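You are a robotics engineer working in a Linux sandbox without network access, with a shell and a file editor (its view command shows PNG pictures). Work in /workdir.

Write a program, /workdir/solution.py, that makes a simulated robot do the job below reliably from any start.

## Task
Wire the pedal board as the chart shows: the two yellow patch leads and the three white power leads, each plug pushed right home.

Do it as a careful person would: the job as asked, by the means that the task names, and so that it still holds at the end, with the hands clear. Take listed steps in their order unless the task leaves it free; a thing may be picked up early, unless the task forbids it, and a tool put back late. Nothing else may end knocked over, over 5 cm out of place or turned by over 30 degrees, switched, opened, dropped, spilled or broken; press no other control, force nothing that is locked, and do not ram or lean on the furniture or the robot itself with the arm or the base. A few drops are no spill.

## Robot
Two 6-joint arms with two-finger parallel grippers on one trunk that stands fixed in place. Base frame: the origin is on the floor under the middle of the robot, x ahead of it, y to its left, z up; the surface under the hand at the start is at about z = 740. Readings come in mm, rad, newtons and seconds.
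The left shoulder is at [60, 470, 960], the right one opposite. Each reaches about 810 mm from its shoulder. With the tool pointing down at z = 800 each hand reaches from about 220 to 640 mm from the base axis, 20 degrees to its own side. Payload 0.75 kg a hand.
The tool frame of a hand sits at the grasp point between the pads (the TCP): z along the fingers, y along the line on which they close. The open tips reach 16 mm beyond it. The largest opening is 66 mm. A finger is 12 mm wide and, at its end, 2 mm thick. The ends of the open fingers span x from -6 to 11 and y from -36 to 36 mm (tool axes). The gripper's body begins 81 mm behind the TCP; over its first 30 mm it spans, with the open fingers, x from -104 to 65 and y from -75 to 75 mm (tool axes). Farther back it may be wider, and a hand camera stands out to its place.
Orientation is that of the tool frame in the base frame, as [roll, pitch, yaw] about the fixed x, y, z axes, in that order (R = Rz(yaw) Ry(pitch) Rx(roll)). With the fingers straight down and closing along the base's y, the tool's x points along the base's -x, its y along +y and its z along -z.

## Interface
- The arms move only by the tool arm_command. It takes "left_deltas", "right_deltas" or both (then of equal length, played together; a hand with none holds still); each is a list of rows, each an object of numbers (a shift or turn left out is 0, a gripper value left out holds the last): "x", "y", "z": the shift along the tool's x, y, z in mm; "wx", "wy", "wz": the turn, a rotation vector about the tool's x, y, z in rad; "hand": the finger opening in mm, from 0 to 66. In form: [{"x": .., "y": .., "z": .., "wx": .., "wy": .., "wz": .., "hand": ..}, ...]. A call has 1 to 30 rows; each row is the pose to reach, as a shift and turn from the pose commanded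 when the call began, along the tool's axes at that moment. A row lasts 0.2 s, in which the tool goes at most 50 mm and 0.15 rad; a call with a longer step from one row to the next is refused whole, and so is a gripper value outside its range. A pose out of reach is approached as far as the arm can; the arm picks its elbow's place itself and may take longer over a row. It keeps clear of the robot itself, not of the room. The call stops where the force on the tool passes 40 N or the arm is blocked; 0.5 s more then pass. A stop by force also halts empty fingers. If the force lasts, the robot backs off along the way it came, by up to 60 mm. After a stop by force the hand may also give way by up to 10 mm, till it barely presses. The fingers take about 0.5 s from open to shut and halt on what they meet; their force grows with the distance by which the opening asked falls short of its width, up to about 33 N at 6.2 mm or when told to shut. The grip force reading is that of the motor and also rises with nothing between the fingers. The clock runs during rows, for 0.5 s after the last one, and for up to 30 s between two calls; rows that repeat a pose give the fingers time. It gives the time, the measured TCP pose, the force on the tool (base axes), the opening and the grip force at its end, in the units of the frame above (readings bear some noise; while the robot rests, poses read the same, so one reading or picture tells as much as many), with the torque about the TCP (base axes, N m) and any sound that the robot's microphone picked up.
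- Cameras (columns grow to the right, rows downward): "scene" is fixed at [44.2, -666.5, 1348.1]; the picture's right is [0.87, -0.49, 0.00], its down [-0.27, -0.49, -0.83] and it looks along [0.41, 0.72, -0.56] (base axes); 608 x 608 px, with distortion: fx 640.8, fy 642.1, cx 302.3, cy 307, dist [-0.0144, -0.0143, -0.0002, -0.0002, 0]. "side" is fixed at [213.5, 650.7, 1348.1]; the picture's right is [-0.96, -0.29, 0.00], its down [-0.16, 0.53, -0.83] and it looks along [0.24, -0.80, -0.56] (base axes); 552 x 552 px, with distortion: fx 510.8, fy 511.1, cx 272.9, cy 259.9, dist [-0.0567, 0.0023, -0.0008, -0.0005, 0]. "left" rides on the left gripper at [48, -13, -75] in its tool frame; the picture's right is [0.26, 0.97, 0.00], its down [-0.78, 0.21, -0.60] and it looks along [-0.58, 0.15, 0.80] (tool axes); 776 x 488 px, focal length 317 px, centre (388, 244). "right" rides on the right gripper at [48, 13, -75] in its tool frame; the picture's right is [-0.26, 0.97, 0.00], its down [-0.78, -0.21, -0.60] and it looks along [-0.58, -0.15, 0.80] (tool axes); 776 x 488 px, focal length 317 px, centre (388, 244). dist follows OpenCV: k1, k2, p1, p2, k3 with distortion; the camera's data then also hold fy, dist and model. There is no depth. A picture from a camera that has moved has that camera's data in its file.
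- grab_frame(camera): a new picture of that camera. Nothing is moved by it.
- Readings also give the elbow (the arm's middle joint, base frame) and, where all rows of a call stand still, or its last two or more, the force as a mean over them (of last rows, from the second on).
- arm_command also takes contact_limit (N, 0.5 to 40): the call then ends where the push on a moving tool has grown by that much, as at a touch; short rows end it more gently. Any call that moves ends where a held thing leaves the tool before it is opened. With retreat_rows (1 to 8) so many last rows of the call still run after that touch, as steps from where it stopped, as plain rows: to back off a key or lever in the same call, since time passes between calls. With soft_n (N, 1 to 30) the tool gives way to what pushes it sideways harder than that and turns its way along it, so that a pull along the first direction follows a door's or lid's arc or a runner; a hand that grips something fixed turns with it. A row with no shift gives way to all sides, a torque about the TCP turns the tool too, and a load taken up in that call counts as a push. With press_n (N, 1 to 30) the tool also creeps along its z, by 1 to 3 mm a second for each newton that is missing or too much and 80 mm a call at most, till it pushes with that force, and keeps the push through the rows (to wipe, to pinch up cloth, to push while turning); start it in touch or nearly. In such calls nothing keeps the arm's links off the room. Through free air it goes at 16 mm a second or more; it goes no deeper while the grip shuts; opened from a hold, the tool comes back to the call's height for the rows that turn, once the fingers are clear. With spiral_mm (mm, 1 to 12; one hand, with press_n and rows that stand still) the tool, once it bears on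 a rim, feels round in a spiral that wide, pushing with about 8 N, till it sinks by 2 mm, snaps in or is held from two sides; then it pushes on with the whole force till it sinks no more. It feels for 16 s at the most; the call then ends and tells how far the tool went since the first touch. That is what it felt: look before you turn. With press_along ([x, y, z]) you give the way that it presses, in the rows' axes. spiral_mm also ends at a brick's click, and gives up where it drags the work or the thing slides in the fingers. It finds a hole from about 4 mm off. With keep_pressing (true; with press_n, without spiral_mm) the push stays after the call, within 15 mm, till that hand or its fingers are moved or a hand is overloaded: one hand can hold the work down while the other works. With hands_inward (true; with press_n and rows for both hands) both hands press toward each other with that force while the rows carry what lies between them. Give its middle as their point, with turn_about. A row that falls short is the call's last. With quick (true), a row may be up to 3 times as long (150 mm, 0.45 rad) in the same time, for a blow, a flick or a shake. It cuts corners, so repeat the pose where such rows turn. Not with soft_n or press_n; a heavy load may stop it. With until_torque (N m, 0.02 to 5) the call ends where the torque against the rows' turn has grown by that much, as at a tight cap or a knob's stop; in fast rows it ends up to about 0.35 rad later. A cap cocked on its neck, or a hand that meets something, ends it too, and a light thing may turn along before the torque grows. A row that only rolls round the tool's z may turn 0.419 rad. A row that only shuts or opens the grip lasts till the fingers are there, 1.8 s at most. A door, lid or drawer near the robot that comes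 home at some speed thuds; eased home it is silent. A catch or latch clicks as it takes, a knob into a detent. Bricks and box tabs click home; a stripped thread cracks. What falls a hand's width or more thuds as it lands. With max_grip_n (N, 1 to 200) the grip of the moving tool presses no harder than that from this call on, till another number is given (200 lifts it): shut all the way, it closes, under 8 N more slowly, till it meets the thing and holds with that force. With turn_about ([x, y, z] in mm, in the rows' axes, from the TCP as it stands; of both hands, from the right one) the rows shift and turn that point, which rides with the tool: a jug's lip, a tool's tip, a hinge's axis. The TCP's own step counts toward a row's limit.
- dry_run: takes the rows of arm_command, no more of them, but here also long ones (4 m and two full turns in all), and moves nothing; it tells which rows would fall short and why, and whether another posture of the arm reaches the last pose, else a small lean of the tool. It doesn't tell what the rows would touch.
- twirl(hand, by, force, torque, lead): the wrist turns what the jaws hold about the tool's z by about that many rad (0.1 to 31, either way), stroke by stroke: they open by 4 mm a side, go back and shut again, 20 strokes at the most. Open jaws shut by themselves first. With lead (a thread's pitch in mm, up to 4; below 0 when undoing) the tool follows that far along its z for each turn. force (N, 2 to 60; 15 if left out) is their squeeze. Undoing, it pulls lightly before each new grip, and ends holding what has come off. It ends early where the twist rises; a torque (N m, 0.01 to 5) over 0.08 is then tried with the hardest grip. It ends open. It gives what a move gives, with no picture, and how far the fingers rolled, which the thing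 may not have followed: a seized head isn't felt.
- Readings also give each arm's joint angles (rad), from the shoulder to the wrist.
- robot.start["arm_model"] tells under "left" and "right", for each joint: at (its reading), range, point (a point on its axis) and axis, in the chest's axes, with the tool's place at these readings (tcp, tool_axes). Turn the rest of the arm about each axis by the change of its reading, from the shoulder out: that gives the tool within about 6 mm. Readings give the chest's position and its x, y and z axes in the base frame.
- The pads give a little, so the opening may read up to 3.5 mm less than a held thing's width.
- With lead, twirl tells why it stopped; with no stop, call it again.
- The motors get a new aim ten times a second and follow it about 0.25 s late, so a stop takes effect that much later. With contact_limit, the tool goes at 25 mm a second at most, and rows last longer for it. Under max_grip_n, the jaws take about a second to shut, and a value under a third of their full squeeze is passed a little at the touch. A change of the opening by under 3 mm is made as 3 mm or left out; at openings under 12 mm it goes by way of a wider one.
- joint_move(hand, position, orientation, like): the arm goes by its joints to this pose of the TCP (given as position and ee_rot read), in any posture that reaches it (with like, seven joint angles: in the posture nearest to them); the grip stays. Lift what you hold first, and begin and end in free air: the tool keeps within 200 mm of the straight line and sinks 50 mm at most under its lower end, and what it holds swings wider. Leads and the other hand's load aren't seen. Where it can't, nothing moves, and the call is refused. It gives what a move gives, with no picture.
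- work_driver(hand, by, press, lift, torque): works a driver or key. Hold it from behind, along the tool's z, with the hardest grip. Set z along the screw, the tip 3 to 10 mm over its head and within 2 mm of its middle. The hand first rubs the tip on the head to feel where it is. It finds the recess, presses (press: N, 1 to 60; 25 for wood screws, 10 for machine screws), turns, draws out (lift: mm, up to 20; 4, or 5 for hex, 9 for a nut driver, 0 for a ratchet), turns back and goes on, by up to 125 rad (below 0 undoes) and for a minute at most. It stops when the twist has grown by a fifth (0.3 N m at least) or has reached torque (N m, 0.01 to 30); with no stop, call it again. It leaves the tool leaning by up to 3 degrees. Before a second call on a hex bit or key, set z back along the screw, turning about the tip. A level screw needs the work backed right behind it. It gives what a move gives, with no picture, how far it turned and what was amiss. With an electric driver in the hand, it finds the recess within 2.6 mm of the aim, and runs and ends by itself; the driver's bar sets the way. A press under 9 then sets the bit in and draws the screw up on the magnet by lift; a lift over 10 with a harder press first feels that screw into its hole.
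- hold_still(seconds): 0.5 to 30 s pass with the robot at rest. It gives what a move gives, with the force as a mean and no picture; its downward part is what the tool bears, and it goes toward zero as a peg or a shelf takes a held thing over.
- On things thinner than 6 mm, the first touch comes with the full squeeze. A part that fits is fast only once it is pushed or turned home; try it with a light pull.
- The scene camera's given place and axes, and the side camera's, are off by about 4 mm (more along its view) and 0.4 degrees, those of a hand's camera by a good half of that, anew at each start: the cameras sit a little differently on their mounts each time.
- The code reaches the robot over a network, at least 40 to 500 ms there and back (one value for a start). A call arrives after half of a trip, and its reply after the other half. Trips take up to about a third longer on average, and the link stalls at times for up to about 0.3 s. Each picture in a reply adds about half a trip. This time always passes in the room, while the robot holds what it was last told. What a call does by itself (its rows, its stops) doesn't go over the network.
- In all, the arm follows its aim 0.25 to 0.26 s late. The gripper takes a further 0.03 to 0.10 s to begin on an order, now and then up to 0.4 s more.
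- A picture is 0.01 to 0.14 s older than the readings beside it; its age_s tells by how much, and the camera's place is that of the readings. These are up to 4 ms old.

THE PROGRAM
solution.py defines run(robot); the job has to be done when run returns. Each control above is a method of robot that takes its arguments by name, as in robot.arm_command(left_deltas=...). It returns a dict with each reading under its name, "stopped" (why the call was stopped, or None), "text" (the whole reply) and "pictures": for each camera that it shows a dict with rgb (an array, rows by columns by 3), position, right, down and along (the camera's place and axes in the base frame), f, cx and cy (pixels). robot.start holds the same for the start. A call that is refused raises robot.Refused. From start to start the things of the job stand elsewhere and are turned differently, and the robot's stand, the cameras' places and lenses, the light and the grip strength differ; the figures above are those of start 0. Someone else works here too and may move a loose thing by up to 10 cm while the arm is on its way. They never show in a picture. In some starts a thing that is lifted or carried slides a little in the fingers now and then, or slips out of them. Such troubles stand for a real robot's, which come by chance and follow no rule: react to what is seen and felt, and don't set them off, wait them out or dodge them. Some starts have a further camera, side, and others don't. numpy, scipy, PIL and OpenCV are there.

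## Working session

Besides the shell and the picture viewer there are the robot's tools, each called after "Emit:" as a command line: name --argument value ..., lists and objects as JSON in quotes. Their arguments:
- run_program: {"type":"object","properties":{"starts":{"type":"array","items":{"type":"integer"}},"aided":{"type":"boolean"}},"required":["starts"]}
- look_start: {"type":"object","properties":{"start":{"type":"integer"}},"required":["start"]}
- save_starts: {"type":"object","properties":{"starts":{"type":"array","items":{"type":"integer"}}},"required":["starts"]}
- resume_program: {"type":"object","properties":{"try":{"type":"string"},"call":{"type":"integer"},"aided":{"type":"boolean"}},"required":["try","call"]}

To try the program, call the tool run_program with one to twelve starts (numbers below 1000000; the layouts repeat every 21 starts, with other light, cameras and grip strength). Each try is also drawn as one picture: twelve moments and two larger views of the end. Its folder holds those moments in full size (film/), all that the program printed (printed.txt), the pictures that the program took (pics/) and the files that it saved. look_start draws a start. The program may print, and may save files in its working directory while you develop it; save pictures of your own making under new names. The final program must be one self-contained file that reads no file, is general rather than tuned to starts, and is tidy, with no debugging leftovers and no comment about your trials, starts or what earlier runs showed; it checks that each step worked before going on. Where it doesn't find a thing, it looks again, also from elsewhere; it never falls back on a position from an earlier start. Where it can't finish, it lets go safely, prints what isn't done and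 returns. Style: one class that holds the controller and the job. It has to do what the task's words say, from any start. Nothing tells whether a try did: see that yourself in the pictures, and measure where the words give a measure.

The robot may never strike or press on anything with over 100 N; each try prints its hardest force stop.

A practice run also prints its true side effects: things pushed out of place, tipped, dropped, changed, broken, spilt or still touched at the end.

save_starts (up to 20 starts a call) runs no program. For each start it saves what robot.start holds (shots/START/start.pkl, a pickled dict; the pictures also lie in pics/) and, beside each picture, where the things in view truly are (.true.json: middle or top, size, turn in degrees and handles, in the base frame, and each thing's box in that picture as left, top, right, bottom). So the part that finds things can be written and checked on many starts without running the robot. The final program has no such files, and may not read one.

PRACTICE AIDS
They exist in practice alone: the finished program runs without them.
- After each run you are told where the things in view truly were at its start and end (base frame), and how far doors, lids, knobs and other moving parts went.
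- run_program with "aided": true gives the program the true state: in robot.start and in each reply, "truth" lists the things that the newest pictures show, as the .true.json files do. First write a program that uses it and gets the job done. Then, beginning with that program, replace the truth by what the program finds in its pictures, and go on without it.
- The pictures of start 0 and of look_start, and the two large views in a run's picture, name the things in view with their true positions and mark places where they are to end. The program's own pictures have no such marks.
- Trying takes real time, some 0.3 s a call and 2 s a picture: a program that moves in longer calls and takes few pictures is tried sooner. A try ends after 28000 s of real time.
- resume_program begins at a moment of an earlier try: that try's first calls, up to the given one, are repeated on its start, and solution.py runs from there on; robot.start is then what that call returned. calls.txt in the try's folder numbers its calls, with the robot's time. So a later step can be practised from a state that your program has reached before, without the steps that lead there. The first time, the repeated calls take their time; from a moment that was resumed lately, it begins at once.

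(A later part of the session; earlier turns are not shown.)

View /workdir/tmp/m.png

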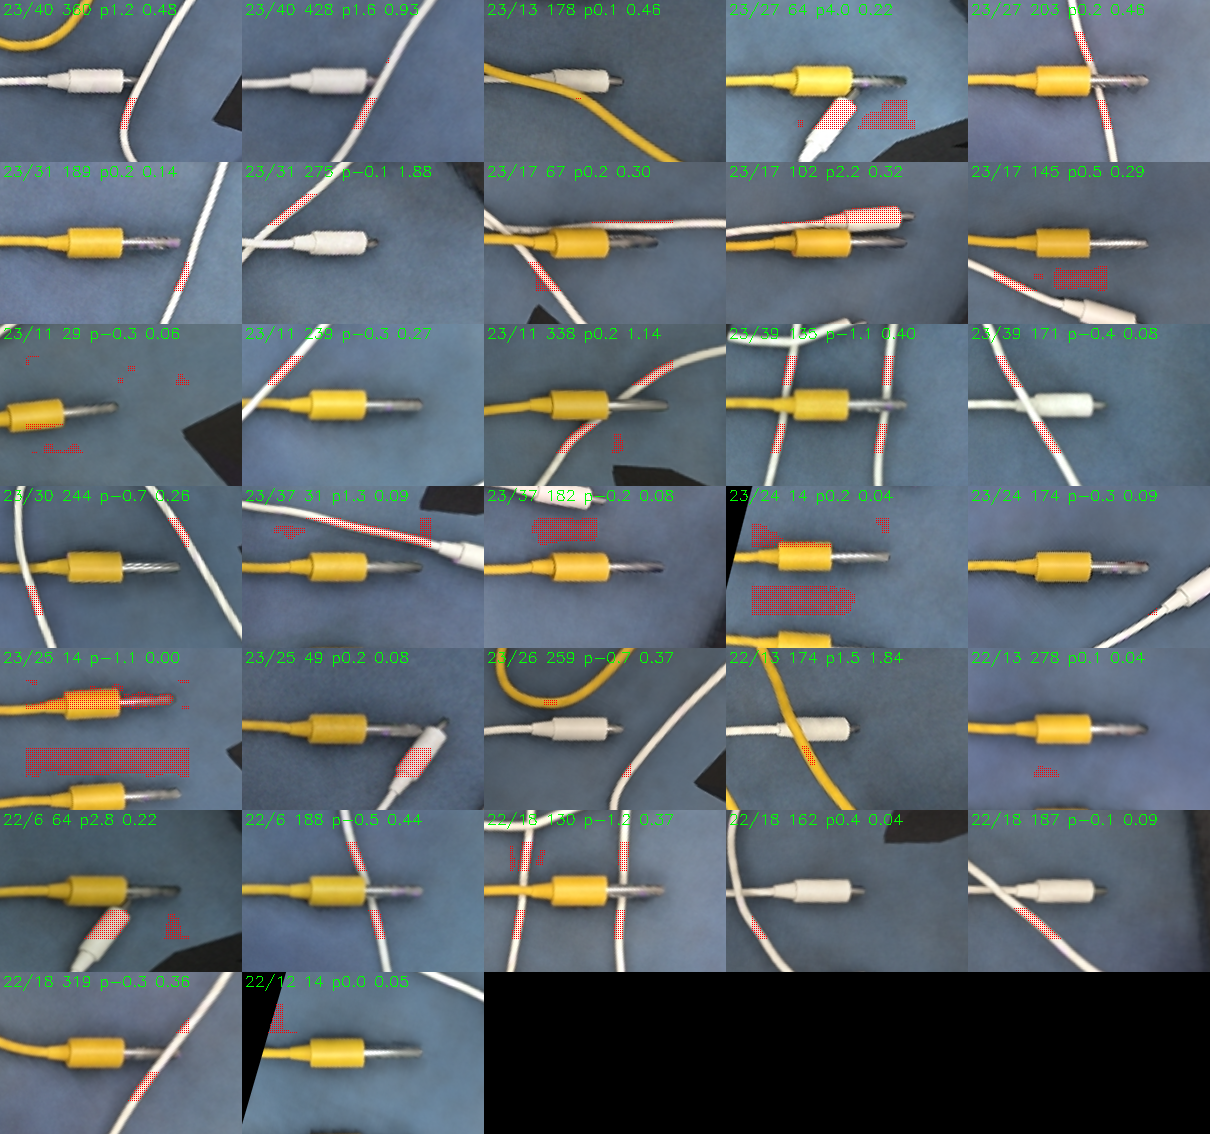

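```bash
cd /workdir && wc -l job.py dev.py && sed -n 1,420p job.py
```

```text
 1164 job.py
  110 dev.py
 1274 total
"""Wires the pedal board: finds the leads with the hand cameras and pushes every plug home."""
from itertools import permutations, product
from types import SimpleNamespace

import cv2
import numpy as np
from numpy.linalg import inv, norm
from scipy.optimize import linear_sum_assignment
from scipy.spatial.distance import cdist
from scipy.spatial.transform import Rotation

HANDS = ('left', 'right')
SIDE = {'left': 1, 'right': -1}
JOINTS = [0, 1, 3, 4, 5, 6]
EX, EY, EZ = np.eye(3)
STIFFNESS = np.array([65, 400, 330, 100, 150, 30.])  # N m a rad
UPPER_ARM, FOREARM, WRIST, CRANK = 305.9, 300., 200., .1974

# Board frame: origin in the middle of the row of sockets, x into the board, y left, z up (mm).
TOP, TABLE = 24.6, -46.0
BOXES = {'FUZZ': (195, 38.5, (200, 45, 40), ('IN', '9 V', 'OUT')),
         'POWER': (65, 58, (50, 50, 52), ('9 V', '12 V', '18 V')),
         'CHORUS': (-65, 65, (60, 150, 70), ('IN', '18 V', 'OUT')),
         'DELAY': (-195, 51, (45, 90, 185), ('IN', '12 V', 'OUT'))}
LABELS = {'IN': (11.5, 1.23, .1), '9 V': (18.3, 1.23, -.2), 'OUT': (26.1, 1.045, .4),
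          '12 V': (25.3, 1.045, .2), '18 V': (25.3, 1.045, .2)}
SCALE = 3.0
GRIPPER = np.array([[x, y * side, z, 1] for x, y, z in ((-104, 75, -81), (65, 75, -81), (65, 75, -111), (22, 45, -40),
                                                        (-20, 45, -40), (0, 15, 16)) for side in (-1, 1)])
VIEWS = [(-145, 200), (-145, 70), (-145, -70), (-145, -200), (-100, -270), (-90, -135), (-90, 0), (-90, 135),
         (-100, 270), (-210, 160), (-210, 0), (-210, -160)]
TILTS = np.radians([0, 10, 20, 30, 40, 50])
CARRYING = [.2, .1, 0, 0, 0, .2]
ROLLS = np.radians([0, -10, 10, -20, 20, -30, 30])
AIMS = [(0, 0), (0, 0), (0, 2), (0, -2), (2, 0), (-2, 0), (2, 2), (-2, -2), (-2, 2), (2, -2)]
WIRING = {'yellow': [('FUZZ OUT', 'CHORUS IN'), ('CHORUS OUT', 'DELAY IN')],
          'white': [('FUZZ 9 V', 'POWER 9 V'), ('POWER 12 V', 'DELAY 12 V'), ('POWER 18 V', 'CHORUS 18 V')]}
SOCKETS = {f'{name} {label}': box[0] + 40. - 40 * k for name, box in BOXES.items() for k, label in enumerate(box[3])}

# Plug frame: origin in the middle of the body's front face, x toward the tip.
BODY = {'white': 25.9, 'yellow': 26.3}
ROUNDING = {'white': (.7, .4), 'yellow': (1., .5)}
RADIUS = {'white': 5.5, 'yellow': 7.0}
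TIP = {'white': 9.0, 'yellow': 30.0}
SLEEVE_END, CABLE = 41., 335.
RELAY, SHIFT = 4., .3
STEPS = 36
STILL, LOST = 3., 80.
FLUSH = {'white': .2, 'yellow': .6}
PROBE = {'white': 16, 'yellow': 13}

# Layout of the estimated state: board pose, then for each arm the lasting and the passing
# errors of its joint readings and the error of its camera mount.
BOARD = np.arange(4)
LASTING = {'left': np.arange(4, 10), 'right': np.arange(22, 28)}
PASSING = {h: i + 6 for h, i in LASTING.items()}
MOUNT = {h: i + 12 for h, i in LASTING.items()}


def frame(turn=np.eye(3), place=(0, 0, 0)):
    pose = np.eye(4)
    pose[:3, :3], pose[:3, 3] = turn, place
    return pose


def rot(vector):
    return cv2.Rodrigues(np.asarray(vector, float))[0]


def twist(start, end):
    """Shift and rotation vector from one pose to another, in the axes that both are given in."""
    return np.r_[end[:3, 3] - start[:3, 3], Rotation.from_matrix(end[:3, :3] @ start[:3, :3].T).as_rotvec()]


def moved(pose, step):
    return frame(rot(step[3:]) @ pose[:3, :3], pose[:3, 3] + step[:3])


def unit(vectors):
    return vectors / (norm(vectors, axis=-1, keepdims=True) + 1e-9)


def shifted(pose, x=0., y=0., z=0.):
    return frame(pose[:3, :3], pose[:3, 3] + [x, y, z])


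class Setback(Exception):
    """A step did not work; it may be tried again."""


class PedalBoardWirer:
    def __init__(self, robot):
        self.robot = robot
        self.chest = frame(place=robot.start['chest position'])
        self.landmarks = self.draw_landmarks()
        self.state = np.zeros(40)
        spread = np.r_[300, 300, 5, .3, np.tile(np.r_[[.02] * 3, [.04] * 3, [.001] * 6, [2] * 3, [.005] * 3], 2)]
        self.cov = np.diag(spread ** 2)
        self.plugs, self.arms, self.snapped = [], {}, False
        for hand in HANDS:
            model = {k: np.array(v, float) for k, v in robot.start['arm_model'][hand].items()}
            self.arms[hand] = arm = SimpleNamespace(
                axes=unit(model['axis'][JOINTS]), points=model['point'][JOINTS], zero=model['at'][JOINTS],
                limits=model['range'][JOINTS].T,
                tool=frame(Rotation.from_matrix(model['tool_axes'].T).as_matrix(), model['tcp']),
                plug=None, hold=None, tilt=0., roll=0., sighted=False, fixed=False, anchored=False,
                lag=np.array([[-2.5, -31, -14.5, -4.5, -1.5, -5], [1.5, -5, -3.5, 1.5, 3.5, 2.5]]) / 1000)
        self.note(robot.start)
        for hand, arm in self.arms.items():
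            arm.command, arm.aim = self.read_pose(hand), arm.q
            arm.mount = inv(arm.command) @ self.given_pose(robot.start['pictures'][hand])

    # ---------------------------------------------------------------- kinematics

    def note(self, reading):
        """Keep a reply; the finely read position sharpens the coarsely read joint angles."""
        self.reading = reading
        self.snapped |= 'snap' in str(reading.get('heard'))
        for hand, arm in self.arms.items():
            q = np.array(reading[hand + '_joint angles'])[JOINTS]
            pose, jac = self.chain(hand, q)
            arm.q = q + jac[:3].T @ np.linalg.solve(jac[:3] @ jac[:3].T + 4e3 * np.eye(3),
                                                    reading[hand + '_position'] - pose[:3, 3])

    def read_pose(self, hand):
        turn = Rotation.from_euler('xyz', self.reading[hand + '_ee_rot']).as_matrix()
        return frame(turn, self.reading[hand + '_position'])

    @staticmethod
    def given_pose(picture):
        axes = np.array([picture['right'], picture['down'], picture['along']]).T
        return frame(Rotation.from_matrix(axes).as_matrix(), picture['position'])

    def chain(self, hand, q):
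        """Tool pose and Jacobian in the base frame."""
        arm, pose, axes, points = self.arms[hand], self.chest, [], []
        for axis, point, angle in zip(arm.axes, arm.points, q - arm.zero):
            axes.append(pose[:3, :3] @ axis)
            points.append(pose[:3, :3] @ point + pose[:3, 3])
            turn = rot(axis * angle)
            pose = pose @ frame(turn, point - turn @ point)
        pose = pose @ arm.tool
        return pose, np.c_[np.cross(axes, pose[:3, 3] - np.array(points)), axes].T

    def inverse(self, hand, pose, q):
        weight = np.r_[1, 1, 1, 200, 200, 200]
        for _ in range(30):
            here, jac = self.chain(hand, q)
            miss, jac = twist(here, pose) * weight, jac * weight[:, None]
            if norm(miss) < .03:
                break
            step = np.linalg.solve(jac.T @ jac + 30 * np.eye(6), jac.T @ miss)
            q = np.clip(q + step / max(1, abs(step).max() / .4), *self.arms[hand].limits)
        return q, norm(miss)

    def posture(self, hand, pose):
        """Joint angles, elbow up, for this pose of the board frame; the arm is stretched if it is too far off."""
        pose, side = self.board() @ pose, SIDE[hand]
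        reach = pose[:3, 3] - WRIST * pose[:3, 2] - self.chest[:3, 3] - self.arms[hand].points[1]
        swing, slope = np.arctan2(reach[1], reach[0]), np.arccos(reach[2] / norm(reach))
        far = min(norm(reach), UPPER_ARM + FOREARM - 1)
        upper = slope - np.arccos((UPPER_ARM ** 2 + far ** 2 - FOREARM ** 2) / (2 * UPPER_ARM * far)) - CRANK
        fore = slope + np.arccos((FOREARM ** 2 + far ** 2 - UPPER_ARM ** 2) / (2 * FOREARM * far))
        wrist = (rot(swing * EZ) @ rot(fore * EY)).T @ pose[:3, :3]
        roll, spin = np.arctan2(wrist[1, 2], wrist[0, 2]), np.arctan2(wrist[2, 1], -wrist[2, 0])
        spin += 2 * np.pi * round((swing - np.arctan2(-pose[0, 1], pose[1, 1]) - roll - spin) / (2 * np.pi))
        return np.array([-side * swing, upper, fore - upper, -side * roll, np.arccos(wrist[2, 2]), -side * spin])

    def board(self, state=None):
        state = self.state if state is None else state
        return frame(rot(state[3] * EZ), state[:3] + [530, 40, 786])

    def tool(self, hand, state=None):
        """Best estimate of the true tool pose in the board frame."""
        state = self.state if state is None else state
        q = self.arms[hand].q + state[LASTING[hand]] + state[PASSING[hand]]
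        return inv(self.board(state)) @ self.chain(hand, q)[0]

    def mount(self, hand, state=None):
        return moved(self.arms[hand].mount, (self.state if state is None else state)[MOUNT[hand]])

    def camera(self, hand, state=None):
        return self.tool(hand, state) @ self.mount(hand, state)

    @staticmethod
    def posed(place, tilt):
        """Tool pose with the fingers leaning forward by tilt from straight down (rad)."""
        return frame(rot(-tilt * EY) @ np.diag([-1., 1, -1]), place)

    # ---------------------------------------------------------------- motion

    def play(self, hand, poses, opening=None):
        """Command these poses of the base frame in turn; False if the robot stopped short."""
        arm, path = self.arms[hand], []
        for last, pose in zip([arm.command] + poses, poses):
            step = twist(last, pose)
            count = int(max(norm(step[:3]) / 48, norm(step[3:]) / .14)) + 1
            path += [moved(last, step * (k + 1) / count) for k in range(count)]
        for first in range(0, len(path), 30):
            rows = []
            for pose in path[first:first + 30]:
                step = twist(np.eye(4), inv(arm.command) @ pose)
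                rows.append(dict(zip(('x', 'y', 'z', 'wx', 'wy', 'wz'), map(float, step))))
                if opening is not None:
                    rows[-1]['hand'] = float(opening)
            before = arm.q
            self.note(self.robot.arm_command(**{hand + '_deltas': rows}))
            self.age(hand, abs(arm.q - before))
            arm.command = pose
            if self.reading['stopped'] or 'out of reach' in self.reading['text']:
                arm.aim, arm.anchored = arm.q + arm.lag.mean(0), False
                arm.command = self.chain(hand, arm.aim)[0]
                return False
        return True

    def anchor(self, hand):
        """Command an absolute pose, so that the relative commands start from a known one."""
        arm = self.arms[hand]
        goal = shifted(self.read_pose(hand), z=15)
        self.note(self.robot.joint_move(hand=hand, position=list(map(float, goal[:3, 3])),
                                        orientation=list(self.reading[hand + '_ee_rot']),
                                        like=list(self.reading[hand + '_joint angles'])))
        arm.command, arm.aim, arm.anchored = goal, self.inverse(hand, goal, arm.q)[0], True

    def age(self, hand, travel):
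        """Widen the estimate after a move."""
        lasting, passing = LASTING[hand], PASSING[hand]
        keep = np.exp(-travel / .05) * .9
        self.state[passing] *= keep
        self.cov[passing] *= keep[:, None]
        self.cov[:, passing] *= keep
        self.cov[passing, passing] += .0007 ** 2 * (1 - keep ** 2)
        self.cov[lasting, lasting] += .002 ** 2 * travel

    def go(self, hand, *goals, opening=None, stride=25., insist=False):
        """Move the true tool in straight lines through these poses of the board frame."""
        arm = self.arms[hand]
        error = self.state[LASTING[hand]] + self.state[PASSING[hand]]
        q = held = start = arm.q
        here, poses, aim, way = self.tool(hand), [], arm.aim, np.zeros(6)
        for goal in goals:
            step = twist(here, goal)
            count = int(max(norm(step[:3]) / stride, norm(step[3:]) / min(.1, stride / 200))) + 1
            for k in range(1, count + 1):
                q = self.inverse(hand, self.board() @ moved(here, step * k / count), q + error)[0] - error
                due = abs(q - held) > .0012
                way = np.where(due, np.sign(q - held), way)
                held = np.where(due, q, held)
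                aim = np.where(way != 0, q + np.where(way > 0, arm.lag[1], arm.lag[0]), aim)
                poses.append(self.chain(hand, aim)[0])
            here = goal
        arm.aim = aim
        if not self.play(hand, poses + poses[-1:], opening):
            raise Setback(self.reading['stopped'] or 'the arm cannot follow')
        if norm(twist(self.tool(hand), here)[:3]) > 25:
            raise Setback('the arm did not get there')
        lag = self.inverse(hand, arm.command, arm.q)[0] - arm.q
        arm.way = way
        for j in np.flatnonzero((insist | (abs(arm.q - start) > .004)) & (way != 0) & arm.anchored):
            side = int(way[j] > 0)
            arm.lag[side, j] += .4 * np.clip(lag[j] - arm.lag[side, j], -.008, .008)

    def settle(self, hand, goal, tolerance, tries):
        """Go to the goal until the tool is within this tolerance ahead, aside and up; gives the miss."""
        arm, way = self.arms[hand], rot(np.arctan2(-goal[0, 1], goal[1, 1]) * EZ)
        lag = arm.lag.copy()
        for _ in range(tries):
            self.go(hand, goal, stride=6, insist=True)
            miss = (self.tool(hand) - goal)[:3, 3] @ way
            if (abs(miss) < tolerance).all():
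                break
        if miss[2] > 2.5:
            arm.lag = lag
        return miss

    def grip(self, hand, opening, rows=2):
        return self.play(hand, [self.arms[hand].command] * rows, opening)

    # ---------------------------------------------------------------- estimation

    @staticmethod
    def project(camera, points, lens=np.array([317.2, 387.5, 243.5])):
        seen = (points - camera[:3, 3]) @ camera[:3, :3]
        return lens[0] * seen[..., :2] / np.maximum(seen[..., 2:], 1) + lens[1:]

    @staticmethod
    def refine(misses, prior, cov, guess, free, sigma, gate):
        """Robust iterated Kalman update; misses(x) has a row (px) for each measured point."""
        x, info = guess.copy(), inv(cov)
        for k in range(9):
            miss = misses(x)
            if k % 3 == 0:
                jac = np.zeros(miss.shape + x.shape)
                for i in free:
                    jac[..., i] = (misses(x + 1e-5 * np.eye(len(x))[i]) - miss) / 1e-5
            weight = 1 / (sigma * (1 + (norm(miss, axis=1) / max(.8, gate * .6 ** k)) ** 2)) ** 2
            weighted = (jac * weight[:, None, None]).reshape(-1, len(x)).T
            normal = weighted @ jac.reshape(-1, len(x)) + info
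            x = x - np.linalg.solve(normal, weighted @ miss.ravel() + info @ (x - prior))
        cov = inv(normal)
        return x, (cov + cov.T) / 2, norm(misses(x), axis=1)

    # ---------------------------------------------------------------- seeing the board

    @staticmethod
    def draw_word(text, width, height, stroke):
        parts = []
        for letter in text:
            glyph = np.zeros((120, 140), np.uint8)
            cv2.putText(glyph, letter, (15, 100), cv2.FONT_HERSHEY_SIMPLEX, 3.2, 255, stroke, cv2.LINE_AA)
            if letter == '1':
                cv2.line(glyph, (33, 98), (68, 98), 255, stroke - 2)
            x, y, w, h = cv2.boundingRect(glyph)
            parts.append(cv2.resize(glyph[y:y + h, x:x + w], (w, 80)) if w else np.zeros((80, 20), np.uint8))
            parts.append(np.zeros((80, 9), np.uint8))
        size = round(width * SCALE), round(height * SCALE)
        word = cv2.resize(np.hstack(parts[:-1]), size, interpolation=cv2.INTER_AREA)
        return np.pad(word, int(2 * SCALE)).astype(np.float32)

    @staticmethod
    def draw_socket(jack, on_colour):
        size = int(19 * SCALE)
        y, x = (np.mgrid[:size * 4, :size * 4] + .5) / 4 / SCALE - size / SCALE / 2
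        r = np.hypot(x, y)
        if jack:
            face = (np.maximum(abs(y), abs(y) / 2 + abs(x) * .866) < 6.85) * (r > 3.7) - .1 * (r < 3.7)
        else:
            face = (abs(r - 3.65) < .35) - .1 * on_colour * (r < 6.2)
        return cv2.resize(face.astype(np.float32) * 255, (size, size), interpolation=cv2.INTER_AREA)

    def draw_landmarks(self):
        """The print on the boxes as (middle, direction of the print's down, picture)."""
        marks = []
        for name, (middle, width, _, labels) in BOXES.items():
            marks.append((np.array([36.3, middle - .3, TOP]), -EX, self.draw_word(name, width, 20.8, 25)))
            for k, label in enumerate(labels):
                y, (width, grown, shift) = middle + 40 - 40 * k, LABELS[label]
                on_top = self.draw_word(label, width * grown, 8.7 * grown + .4, 12)
                marks += [(np.array([10.7, y - shift, TOP]), -EX, on_top),
                          (np.array([0, y - shift, 15.8]), -EZ, self.draw_word(label, width, 8.7, 12)),
                          (y * EY, -EZ, self.draw_socket('V' not in label, name != 'POWER'))]
        return marks

    @staticmethod
    def rectify(image, camera, middle, right, down, size, scale, lens=np.array([317.2, 387.5, 243.5])):
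        """Square-on view of a patch of a plane, at scale px a mm."""
        matrix = np.array([[lens[0], 0, lens[1]], [0, lens[0], lens[2]], [0, 0, 1]])
        corner = middle - (right * (size[0] - 1) + down * (size[1] - 1)) / 2 / scale
        warp = matrix @ camera[:3, :3].T @ np.c_[right / scale, down / scale, corner - camera[:3, 3]]
        return cv2.warpPerspective(image, warp, size, flags=cv2.INTER_LINEAR | cv2.WARP_INVERSE_MAP)

    @staticmethod
    def peak(before, at, after):
        return np.clip((before - after) / 2 / np.minimum(before - 2 * at + after, -1e-9), -1, 1)

    def match_landmarks(self, grey, camera, reach):
        """Rows of x, y, z, column, row for the landmarks found within reach (mm) of their expected place."""
        found, pad = [], int(reach * SCALE)
        for middle, down, template in self.landmarks:
            h, w = template.shape
            half = np.array([[1, 1], [1, -1], [-1, 1], [-1, -1]]) * [w / SCALE / 2 - 1, h / SCALE / 2 - 1]
            corners = self.project(camera, middle + half @ np.array([EY, down]))
            sight = camera[:3, 3] - middle
            facing = np.cross(EY, down) @ unit(sight)
            if facing < .2 or (corners < 0).any() or (corners >= grey.shape[::-1]).any():
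                continue
            patch = self.rectify(grey, camera, middle, -EY, down, (w + 2 * pad, h + 2 * pad), SCALE)
            blur = .7 * norm(sight) / 317.2 * SCALE
            soft = cv2.GaussianBlur(template, (0, 0), blur, sigmaY=blur / max(facing, .3))
            score = cv2.matchTemplate(patch, soft, cv2.TM_CCOEFF_NORMED)
            _, best, _, (x, y) = cv2.minMaxLoc(score)
            if best > .6 and 0 < x < 2 * pad and 0 < y < 2 * pad and patch[y:y + h, x:x + w].std() > 3:
                dx, dy = x + self.peak(*score[y, x - 1:x + 2]) - pad, y + self.peak(*score[y - 1:y + 2, x]) - pad
                found.append(np.r_[middle, self.project(camera, middle + (dy * down - dx * EY) / SCALE)])
        return np.array(found)

    def track(self, hand, rgb, reaches, guess):
        """Fit the state to the print on the boxes; gives the number of good matches, state and covariance."""
        grey, free = rgb.min(2).astype(np.float32), np.r_[BOARD, LASTING[hand], PASSING[hand], MOUNT[hand]]
        for reach in reaches:
            found = self.match_landmarks(grey, self.camera(hand, guess), reach)
            if len(found) < 2:
                return 0, self.state, self.cov
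            guess, cov, miss = self.refine(lambda x: self.project(self.camera(hand, x), found[:, :3]) - found[:, 3:],
                                           self.state, self.cov, guess, free, .35, 3 * reach)
        return int((miss < 1).sum()), guess, cov

    def draw_box(self, name, scale):
        middle, _, colour, _ = BOXES[name]
        top = np.full((int(62 * SCALE), int(130 * SCALE), 3), 45, np.float32)
        top[:, int(7 * SCALE):int(123 * SCALE)] = colour
        for place, _, word in self.landmarks:
            if place[2] == TOP and abs(place[1] - middle) < 60:
                h, w = word.shape
                row, column = int((62 - place[0]) * SCALE - h / 2), int((middle - place[1] + 65) * SCALE - w / 2)
                patch = top[row:row + h, column:column + w]
                patch += (235 - patch) * word[..., None] / 255
        small = cv2.resize(top, None, fx=scale / SCALE, fy=scale / SCALE, interpolation=cv2.INTER_AREA)
        return cv2.GaussianBlur(small, (0, 0), 1)

    def search_board(self, hand, rgb):
        """Look for the tops of the boxes anywhere on the table and track the likeliest places."""
        scale, size, middle, places = .5, (500, 200), np.array([570, 0, 786 + TOP]), []
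        camera, image = self.board() @ self.camera(hand), cv2.GaussianBlur(rgb, (0, 0), 1).astype(np.float32)
        boxes = {name: self.draw_box(name, scale) for name in BOXES}
        for yaw in np.radians(np.arange(-20, 21, 5)):
            turn = rot(yaw * EZ)
            view = self.rectify(image, camera, middle, -turn @ EY, -turn @ EX, size, scale)
            for name, box in boxes.items():
                _, score, _, (x, y) = cv2.minMaxLoc(cv2.matchTemplate(view, box, cv2.TM_CCOEFF_NORMED))
                offset = np.array([y + (box.shape[0] - size[1]) / 2, x + (box.shape[1] - size[0]) / 2, 0]) / scale
                origin = middle - turn @ (offset + [31, BOXES[name][0], TOP])
                places.append((score, np.r_[origin - [530, 40, 786], yaw, self.state[4:]]))
        best = 0, self.state, self.cov
        for _, guess in sorted(places, key=lambda place: -place[0])[:5]:
            best = max(best, self.track(hand, rgb, (10, 6, 3, 2), guess), key=lambda fit: fit[0])
            if best[0] >= 14:
                break
        return best
```

```bash
cd /workdir && sed -n 420,800p job.py
```

```text
    def doubt_board(self, shift):
        self.cov[BOARD, BOARD] += np.array([shift, shift, 0, shift / 200]) ** 2

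    def find_board(self, hand, rgb):
        """Search the whole picture for the board, which may have been moved."""
        before, cov, arm = self.board(), self.cov.copy(), self.arms[hand]
        if arm.sighted:
            self.doubt_board(60)
        count, state, spread = self.search_board(hand, rgb)
        if count < 7:
            self.cov = cov
            return False
        self.state, self.cov, arm.sighted = state, spread, True
        change = inv(self.board()) @ before
        for plug in self.loose():
            plug.pose = np.r_[(change @ np.r_[plug.pose[:3], 1])[:3], plug.pose[3] + np.arcsin(change[1, 0]), 0]
        return True

    def look(self, hand, expected=0):
        """Take a picture and let the board in it correct the estimate; under so many landmarks, search for it."""
        arm, rgb = self.arms[hand], self.robot.grab_frame(camera=hand)['pictures'][hand]['rgb']
        count, state, cov = self.track(hand, rgb, (9, 4, 2) if expected else (5, 2), self.state)
        self.matches = count
        arm.fixed = count >= max(2, expected) and arm.sighted
        if arm.fixed:
            self.state, self.cov = state, cov
        elif expected:
            arm.fixed = self.find_board(hand, rgb)
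        return rgb

    # ---------------------------------------------------------------- seeing fingers and plugs

    def find_edges(self, image, points, normals, reach, floor):
        """For each point, the nearby place along its normal where the image falls most steeply."""
        steps = np.arange(-reach - 1, reach + 1.01, .5)
        where = (points[:, None] + normals[:, None] * steps[:, None]).astype(np.float32)
        values = cv2.remap(image, where[..., 0], where[..., 1], cv2.INTER_LINEAR, borderMode=cv2.BORDER_REPLICATE)
        fall, steps = values[:, :-2] - values[:, 2:], steps[1:-1]
        k = np.argmax((fall * np.exp(-.5 * (steps / reach) ** 2))[:, 1:-1], 1) + 1
        before, at, after = (fall[np.arange(len(k)), k + d] for d in (-1, 0, 1))
        return points + normals * (steps[k] + .5 * self.peak(before, at, after))[:, None], at > floor

    def fit_outline(self, outline, image, floor, prior, cov, free, reaches, sigma):
        """Fit outline(x), image points and their outward normals, to the edges of a bright thing."""
        x, spread, good = prior, cov, np.zeros(1, bool)
        for reach in reaches:
            points, normals = outline(x)
            edges, good = self.find_edges(image, points, normals, reach, floor)
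            if good.sum() < 8:
                return prior, cov, 0.
            x, spread, miss = self.refine(lambda y: ((outline(y)[0] - edges) * normals).sum(1, keepdims=True)[good],
                                          prior, cov, x, free, sigma, 2 * reach)
        return x, spread, (miss < .9).sum() / len(good)

    def fit_fingers(self, hand, rgb):
        """Correct the camera's mount by the outline of the fingertips."""
        corners = np.array([[-11.3, 2.6, -12], [-1.5, 0, 16], [8.3, 0, 16], [8.3, 2.6, 16], [12.4, 10.9, -4]])
        corners[:, 1] += .505 * self.reading[hand + '_grip_width']
        edges = [(corners[a] * [1, side, 1], (corners[a + 1] - corners[a]) * [1, side, 1], side, t)
                 for side in (-1, 1) for a in (0, 1, 3) for t in np.linspace(.1, .9, 8 if a == 1 else 14)]
        start, along, side, t = map(np.array, zip(*edges))
        points = start + along * t[:, None]

        def outline(x):
            camera = self.mount(hand, x)
            seen = self.project(camera, points)
            tangent = unit(self.project(camera, points + .01 * along) - seen)
            return seen, tangent[:, ::-1] * [1, -1] * side[:, None]

        image = cv2.GaussianBlur(-np.sqrt(rgb.max(2).astype(np.float32)), (0, 0), .8)
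        state, cov, share = self.fit_outline(outline, image, .4, self.state, self.cov, MOUNT[hand],
                                             (16, 16, 10, 5, 3, 2), 1.5)
        if share > .5:
            self.state, self.cov = state, cov
        return share

    @staticmethod
    def plug_colour(rgb, kind):
        """Picture that is bright where the colour is that of such a plug."""
        red, green, blue = cv2.split(rgb.astype(np.float32))
        warm = np.minimum(red, green)
        return cv2.GaussianBlur(np.minimum(warm, blue) if kind == 'white' else warm - blue, (0, 0), .6)

    def plug_outline(self, camera, kind, front, axis, grown=0.):
        """Image points round a plug's body and their outward normals; front and axis may be stacks."""
        front, axis = front[..., None, :], axis[..., None, :]
        across = unit(np.cross(axis, camera[:3, 3] - front))
        near = np.cross(across, axis)
        s = np.linspace(0, BODY[kind], 14)[1:-1, None]
        angle = np.radians([12, 24, 36, 48, 132, 144, 156, 168])[:, None]
        parts = [(front - s * axis + side * RADIUS[kind] * across, axis + 0 * s) for side in (-1, 1)]
        for end, angles in ((1, np.r_[angle, np.radians([[66], [82], [98], [114]])]), (-1, angle)):
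            rounding = ROUNDING[kind][end < 0]
            middle = front - axis * (rounding if end > 0 else BODY[kind] - rounding)
            bulge = -near * np.sign(((camera[:3, 3] - middle) * axis).sum(-1, keepdims=True) * end)
            parts.append((middle + (RADIUS[kind] - rounding) * (np.cos(angles) * across + np.sin(angles) * bulge),
                          np.cos(angles) * bulge - np.sin(angles) * across))
        points, along = (np.concatenate(part, -2) for part in zip(*parts))
        seen = self.project(camera, points)
        normals = unit(self.project(camera, points + .01 * along) - seen)[..., ::-1] * [1, -1]
        outward = ((seen - self.project(camera, front - BODY[kind] / 2 * axis)) * normals).sum(-1, keepdims=True)
        normals *= np.sign(outward)
        local = (points - camera[:3, 3]) @ camera[:3, :3]
        slant = np.hypot(1, (normals * local[..., :2] / local[..., 2:]).sum(-1, keepdims=True))
        margin = np.repeat([0, *ROUNDING[kind]], [24, 12, 8])[:, None] + grown
        return seen + normals * margin * 317.2 / local[..., 2:] * slant, normals

    @staticmethod
    def heading(yaw, pitch=0.):
        return np.stack([np.cos(yaw) * np.cos(pitch), np.sin(yaw) * np.cos(pitch), np.sin(pitch) + 0 * yaw], -1)

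    def fit_plug(self, camera, image, kind, guess, spread, reaches):
        """Fit x, y, z, yaw and pitch of a plug; gives them and the share of the outline that was seen."""
        prior = np.r_[guess, 0.]

        def outline(x):
            seen, normals = self.plug_outline(camera, kind, x[:3], self.heading(x[3], x[4]))
            return seen + normals * x[5], normals

        x, _, share = self.fit_outline(outline, image, 10, prior, np.diag(np.r_[spread, .3] ** 2), range(6),
                                       reaches, .5)
        return x[:5], share

    def find_plugs(self, camera, image, kind):
        """Plugs of this kind that lie on the table before the board."""
        def mean(points):
            where = points.astype(np.float32)
            return cv2.remap(image, where[..., 0], where[..., 1], cv2.INTER_LINEAR, borderValue=np.nan).mean(1)

        def on_axis(front, axis, first, last):
            return mean(self.project(camera, front[:, None] + axis[:, None] * np.linspace(first, last, 8)[:, None]))

        level = TABLE + RADIUS[kind]
        middle, size = np.array([-185, 0, level]), (900, 350)
        view = self.rectify(image, camera, middle, -EY, -EX, size, 1.)
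        view = cv2.morphologyEx(view, cv2.MORPH_TOPHAT, np.ones((29, 29), np.uint8))
        thick = cv2.erode(view, cv2.getStructuringElement(cv2.MORPH_ELLIPSE, (7, 7)))
        thick = cv2.GaussianBlur(thick, (0, 0), 3)
        rows, columns = np.nonzero((thick > 12) & (thick == cv2.dilate(thick, np.ones((11, 11), np.uint8))))
        plugs = []
        for k in np.argsort(-thick[rows, columns])[:24]:
            centre = middle + [(size[1] - 1) / 2 - rows[k], (size[0] - 1) / 2 - columns[k], 0]
            yaw, slide = (a.ravel() for a in np.meshgrid(np.radians(np.arange(0, 360, 8)), np.arange(4, 24, 3.)))
            axis = self.heading(yaw)
            front = centre + axis * slide[:, None]
            inside, outside = (mean(self.plug_outline(camera, kind, front, axis, grown)[0]) for grown in (-2, 2.5))
            score = np.nan_to_num(inside - outside + .3 * (on_axis(front, axis, -30, -42) - on_axis(front, axis, 3, 15)))
            best = np.argmax(score)
            if score[best] < 60:
                continue
            pose, share = self.fit_plug(camera, image, kind, np.r_[front[best], yaw[best], 0],
                                        [3, 3, .3, .15, .01], (4, 2))
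            body, sleeve, pin = (on_axis(pose[None, :3], self.heading(pose[None, 3]), *part)[0]
                                 for part in ((-22, -5), (-33, -40), (6, 13)))
            if share > .6 and sleeve > max(.55 * body, pin) and pose[0] < -8:
                plugs.append(SimpleNamespace(kind=kind, pose=pose, share=share, score=score[best]))
        return plugs

    def see_seated(self, camera, image, plug):
        """Measure how far a plug stands out of its socket, if it is there and in plain view."""
        for out in np.arange(0, TIP[plug.kind], 7):
            pose, share = self.fit_plug(camera, image, plug.kind, self.home(plug) - [out, 0, 0, 0, 0],
                                        [3, .5, .3, .02, .02], (6, 4, 2))
            if share > (.75 if plug.seated and plug.gap is None else .9):
                plug.seated, plug.pose, plug.slack = True, self.home(plug), STILL
                plug.gap = FLUSH[plug.kind] - pose[0]
                return

    def distinct(self, plugs):
        kept = []
        for plug in sorted(plugs, key=lambda plug: -plug.score * plug.share):
            if all(norm(self.plug_middle(plug.pose) - self.plug_middle(other.pose)) > 10 for other in kept):
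                kept.append(plug)
        return kept

    def plug_middle(self, pose):
        return pose[:3] - 13 * self.heading(pose[3], pose[4])

    @staticmethod
    def plug_frame(pose):
        return frame(rot(pose[3] * EZ) @ rot(-pose[4] * EY), pose[:3])

    # ---------------------------------------------------------------- planning

    def strain(self, hand, pose):
        """How awkward this pose of the board frame is for the arm; infinite if it is of no use."""
        q, corners = self.posture(hand, pose) - self.state[LASTING[hand]], GRIPPER @ pose.T
        hits = ((corners[:, 0] > -3) & (corners[:, 2] < 45) & (abs(corners[:, 1]) < 280)).any()
        if hits or corners[:6, 2].min() < TABLE + 5:
            return np.inf
        if q[1] > 1.17 or q[2] < .42 or abs(q[3]) > 2.2 or q[4] < .24 or abs(q[5]) > 2.9:
            return np.inf
        excess = np.maximum(0, [q[1] - 1.05, .9 - q[2], q[3], .5 - q[4]])
        return excess ** 2 @ [60, 4, .5, 12]

    def reachable(self, hand, pose):
        """The pose, drawn toward the arm's shoulder as far as needed."""
        shoulder = (inv(self.board()) @ self.chest @ np.r_[self.arms[hand].points[1], 1])[:3]
        step = 15 * unit((shoulder - pose[:3, 3]) * [1, 1, 0])
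        for _ in range(25):
            if self.strain(hand, pose) < 1.2:
                break
            pose = shifted(pose, *step)
        return pose

    def grasp_pose(self, kind, pose, tilt, up=0., roll=0.):
        """Tool pose round the plug's body, with the fingertips level with its underside."""
        back = max(14, 14 + 16 * np.sin(tilt) - 8.3 * np.cos(tilt))
        rise = 16 * np.cos(tilt) + 8.3 * np.sin(tilt) - RADIUS[kind] - back * np.sin(pose[4]) + up
        return frame(rot(pose[3] * EZ) @ rot(roll * EX), pose[:3]) @ self.posed([-back, 0, rise], tilt)

    def grasp_costs(self, kind, pose):
        """Strain for each hand (rows) and tilt (columns) of holding a plug in this pose."""
        return np.array([[self.strain(hand, self.grasp_pose(kind, pose, tilt)) for tilt in TILTS] for hand in HANDS])

    def seat_costs(self, hand, kind, socket, tilt):
        """Strain for each roll about the plug's axis of pushing it into this socket."""
        seat = np.array([0, SOCKETS[socket], 0, 0, 0])
        poses = [self.grasp_pose(kind, seat, tilt, 0, roll) for roll in ROLLS]
        low = [max(0, -(GRIPPER[:6] @ pose[2]).min()) for pose in poses]
        return np.array([2 * self.strain(hand, pose) for pose in poses]) + abs(ROLLS) + np.array(low) / 30

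    def socket_costs(self, kind, socket):
        costs = [[self.seat_costs(hand, kind, socket, tilt).min() for tilt in TILTS] for hand in HANDS]
        return costs + np.array([np.inf, 2, .6, .1, 0, .5])

    def loose(self, kind=None):
        return [plug for plug in self.plugs if not plug.seated and kind in (None, plug.kind)]

    def pair(self, kind, found):
        """The likeliest leads among these plugs, each with its left plug first, and the worst mismatch."""
        def mismatch(a, b):
            gap = b.pose[:3] - a.pose[:3]
            return abs(norm(gap) - 48) + abs(gap @ self.heading(a.pose[3])) + 50 * (1 - np.cos(a.pose[3] - b.pose[3]))

        plugs = [plug for plug in found if plug.kind == kind and plug.share > .75][:8]
        table = {(i, k): mismatch(plugs[i], plugs[k]) for i, k in permutations(range(len(plugs)), 2)}
        ways = [list(zip(order[::2], order[1::2])) for order in permutations(range(len(plugs)), 2 * len(WIRING[kind]))]
        if not ways:
            return None, np.inf
        best = min(ways, key=lambda way: sum(map(table.get, way)))
        return [sorted((plugs[i], plugs[k]), key=lambda plug: -plug.pose[1]) for i, k in best], max(map(table.get, best))

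    def assign(self, kind, leads):
        """Give each lead the sockets that are easiest for it."""
        sockets = {name: self.socket_costs(kind, name) for pair in WIRING[kind] for name in pair}
        grasps = {id(plug): self.grasp_costs(kind, plug.pose) for lead in leads for plug in lead}

        def effort(lead, pair):
            ways = [abs(plug.pose[1] - SOCKETS[name]) for plug, name in zip(lead, pair)]
            return min(ways) / 50 + max(ways) / 200 + sum(
                min((grasps[id(plug)] + sockets[name]).min(), sockets[name].min() + RELAY, 10)
                for plug, name in zip(lead, pair))

        for lead, pair in zip(leads, min(permutations(WIRING[kind]), key=lambda pairs: sum(map(effort, leads, pairs)))):
            for plug, partner, name in zip(lead, lead[::-1], pair):
                plug.partner, plug.socket, plug.seated, plug.gap = partner, name, False, None
                plug.firm, plug.slack, plug.turns = False, STILL, 0
                self.plugs.append(plug)

    def course(self, first, last):
        """Likely course in plan of a lead whose plugs have these poses."""
        ways = self.heading(np.array([first[3], last[3]]))[:, :2]
        rears = np.array([first[:2], last[:2]]) - SLEEVE_END * ways
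        leaning = unit(ways + .7 * ways[::-1] * [[first[2] == 0], [last[2] == 0]])
        pulls = rears - .62 * np.sqrt(max(CABLE ** 2 - norm(rears[0] - rears[1]) ** 2, 100)) * leaning
        t = np.linspace(0, 1, 40)[:, None]
        cable = (1 - t) ** 3 * rears[0] + 3 * t * (1 - t) * ((1 - t) * pulls[0] + t * pulls[1]) + t ** 3 * rears[1]
        return np.r_[np.linspace(first[:2], rears[0], 5), cable, np.linspace(rears[1], last[:2], 5)]

    def crowding(self, points, pose):
        """How much these points of a lead are in the way of grasping and lifting a plug; 1 is right over it."""
        body, pin = (norm(points - (pose[:3] + ahead * self.heading(pose[3]))[:2], axis=1).min() for ahead in (-13, 12))
        return max(max(0, 1 - body / 45) ** 2, .5 * max(0, 1 - pin / 35) ** 2)

    @staticmethod
    def home(plug):
        return np.array([0, SOCKETS[plug.socket], 0, 0, 0])

    @staticmethod
    def trailed(plug, pose, other):
        """Likely pose of a loose plug once its partner has been carried home from the other pose."""
        side = np.sign(SOCKETS[plug.partner.socket] - SOCKETS[plug.socket])
        ahead, aside = -other[0], side * (SOCKETS[plug.partner.socket] - other[1])
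        pushed, pulled = max(0, ahead - 45) * np.exp(-max(0, aside) / 40), max(0, aside - 120)
        shift = .54 * pushed - .05 * pulled, side * (.08 * pulled - .72 * pushed - 3), 0
        return np.r_[pose[:3] + shift, side * np.radians(11 - .38 * ahead - .17 * aside) + .27 * np.sin(pose[3]), 0]

    def hindrance(self, plug, pose, own, course, seated):
        """Trouble to expect in wiring a plug from this pose, from a lead with that course and those ends seated."""
        bodies = [points for points, fixed in zip((course[:5], course[-5:]), seated) if fixed]
        blocked = sum(np.clip(3 - norm(points - pose[:2], axis=1).min() / 15, 0, 1.5) for points in bodies)
        way = norm(pose[:2] - self.home(plug)[:2])
        dragged = max(0, 1 - cdist(own[:25], course).min() / 20) * way / (2000 if all(seated) else 1000)
        on_top = plug.kind == 'yellow' and not any(seated)
        return blocked + (self.crowding(course, pose) + dragged) * (.4 if on_top else 1) + .03 * (sum(seated) == 1)

    def forecast(self, poses):
        """For each plug, the least trouble to expect in all if the wiring goes on with it from these poses."""
        count = len(self.plugs)
        homes, table = [self.home(plug) for plug in self.plugs], np.zeros((count, 2, count // 2, 4))
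        later = [poses[i] if plug.seated or plug.partner.seated else self.trailed(plug, poses[i], poses[i ^ 1])
                 for i, plug in enumerate(self.plugs)]
        courses = [[self.course(*ends) for ends in ((poses[i], poses[i + 1]), (homes[i], later[i + 1]),
                                                    (later[i], homes[i + 1]), homes[i:i + 2])] for i in range(0, count, 2)]
        for (i, plug), second in product(enumerate(self.plugs), (0, 1)):
            pose, other = (later[i], homes[i ^ 1]) if second else (poses[i], poses[i ^ 1])
            own = self.course(pose, other)
            for lead, ends in product(range(count // 2), range(4)):
                table[i, second, lead, ends] = self.hindrance(plug, pose, own, courses[lead][ends], divmod(ends, 2)[::-1])
            apart = np.sign(homes[i ^ 1][1] - homes[i][1]) * (other[1] - pose[1])
            table[i, second, i // 2] = .05 * second + max(0, 1 - apart / (90 if second else 40)) ** 2
        sets, bits = np.arange(2 ** count)[:, None], np.arange(count)
        done = sets >> bits & 1
        costs = sum(table[bits, done[:, bits ^ 1], lead, sets >> 2 * lead & 3] for lead in range(count // 2))
        least = np.zeros(len(sets))
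        for _ in bits:
            totals = np.where(done, np.inf, costs + least[sets | 1 << bits])
            least = np.r_[totals[:-1].min(1), 0]
        now = sum(plug.seated << i for i, plug in enumerate(self.plugs))
        return totals[now], costs[now]

    def next_move(self):
        """The plug to take next and, if it had better be shifted out of the others' way first, where to."""
        poses = [plug.pose for plug in self.plugs]
        totals, costs = self.forecast(poses)
        first = np.argmin(totals + [plug.turns // 3 + 5 * (plug.slack > STILL) for plug in self.plugs])
        best = totals.min(), self.plugs[first], None
        fresh = [i for i, plug in enumerate(self.plugs) if not plug.seated and plug.turns < 2 and plug.slack <= STILL]
        for i, both, x, y in product(fresh, (False, True), (0, -45), (-70, -40, 0, 40, 70)):
            group = [i, i ^ 1][:1 + both]
            price = sum(SHIFT + costs[k] for k in group)
            if price > best[0] or both and (i ^ 1 not in fresh or (poses[i][1] - poses[i ^ 1][1]) * (y or 1) < 0):
                continue
            trial = [np.r_[pose[0] + x, pose[1] + y, TABLE + RADIUS[plug.kind], .8 * np.sin(pose[3]) + y / 300, 0]
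                     if k in group else pose for k, (plug, pose) in enumerate(zip(self.plugs, poses))]
            if abs(trial[i][1]) < 285 and trial[i][0] > -170 and self.grasp_costs(self.plugs[i].kind, trial[i]).min() < 1:
                total = price + self.forecast(trial)[0].min()
                best = min(best, (total, self.plugs[i], trial[i]), key=lambda move: move[0])
        return best[1:]

    def staging(self, plug, grasps, sockets):
        """Where to lay a plug that no arm can take to its socket at once; gives that pose and the costs."""
        points = np.vstack([self.course(other.pose, other.partner.pose) for other in self.plugs
                            if other is not plug and other.partner is not plug])
        spots = []
        for x in (-70, -100, -130, -160):
            for y in np.arange(-260, 261, 15.):
                span = y - plug.partner.pose[1]
                pose = np.array([x, y, TABLE + RADIUS[plug.kind], np.radians(np.clip(.28 * span, -60, 60)), 0])
                cost = (abs(y - plug.pose[1]) + abs(y - SOCKETS[plug.socket]) - x / 2) / 200
                spots.append((cost + 6 * self.crowding(points, pose) + max(0, abs(span) - 220) / 20, pose))
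        best = np.inf, None, None
        for cost, pose in sorted(spots, key=lambda spot: spot[0]):
            if cost < best[0]:
                there = self.grasp_costs(plug.kind, pose)
                carry = grasps + there + CARRYING
                best = min(best, (cost + carry.min() + (there + sockets).min(), pose, carry), key=lambda b: b[0])
        return best[1:]

    # ---------------------------------------------------------------- moving about

    def park(self, hand):
        home = inv(self.board()) @ self.posed([330, 400 * SIDE[hand], 980], 0)
        if norm(home[:3, 3] - self.tool(hand)[:3, 3]) > 60:
            self.sweep(hand, home, 90)

    def travel(self, hand, goal, level, opening=None, stride=40.):
        """Sweep to the goal with the other arm out of the way."""
        other = HANDS[hand == 'left']
        ends = [(self.board() @ pose)[1, 3] for pose in (self.tool(hand), goal)]
        if min(SIDE[hand] * (y - self.read_pose(other)[1, 3]) for y in ends) < 300:
            self.park(other)
        self.sweep(hand, goal, level, opening, stride)

    def sweep(self, hand, goal, level, opening=None, stride=45.):
        """Go up to this level at least, across and down to the goal.

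        The tool turns as it would with evenly moving joints, which keeps the wrist from straightening."""
        start, end = (shifted(pose, z=max(0, level - pose[2, 3])) for pose in (self.tool(hand), goal))
```

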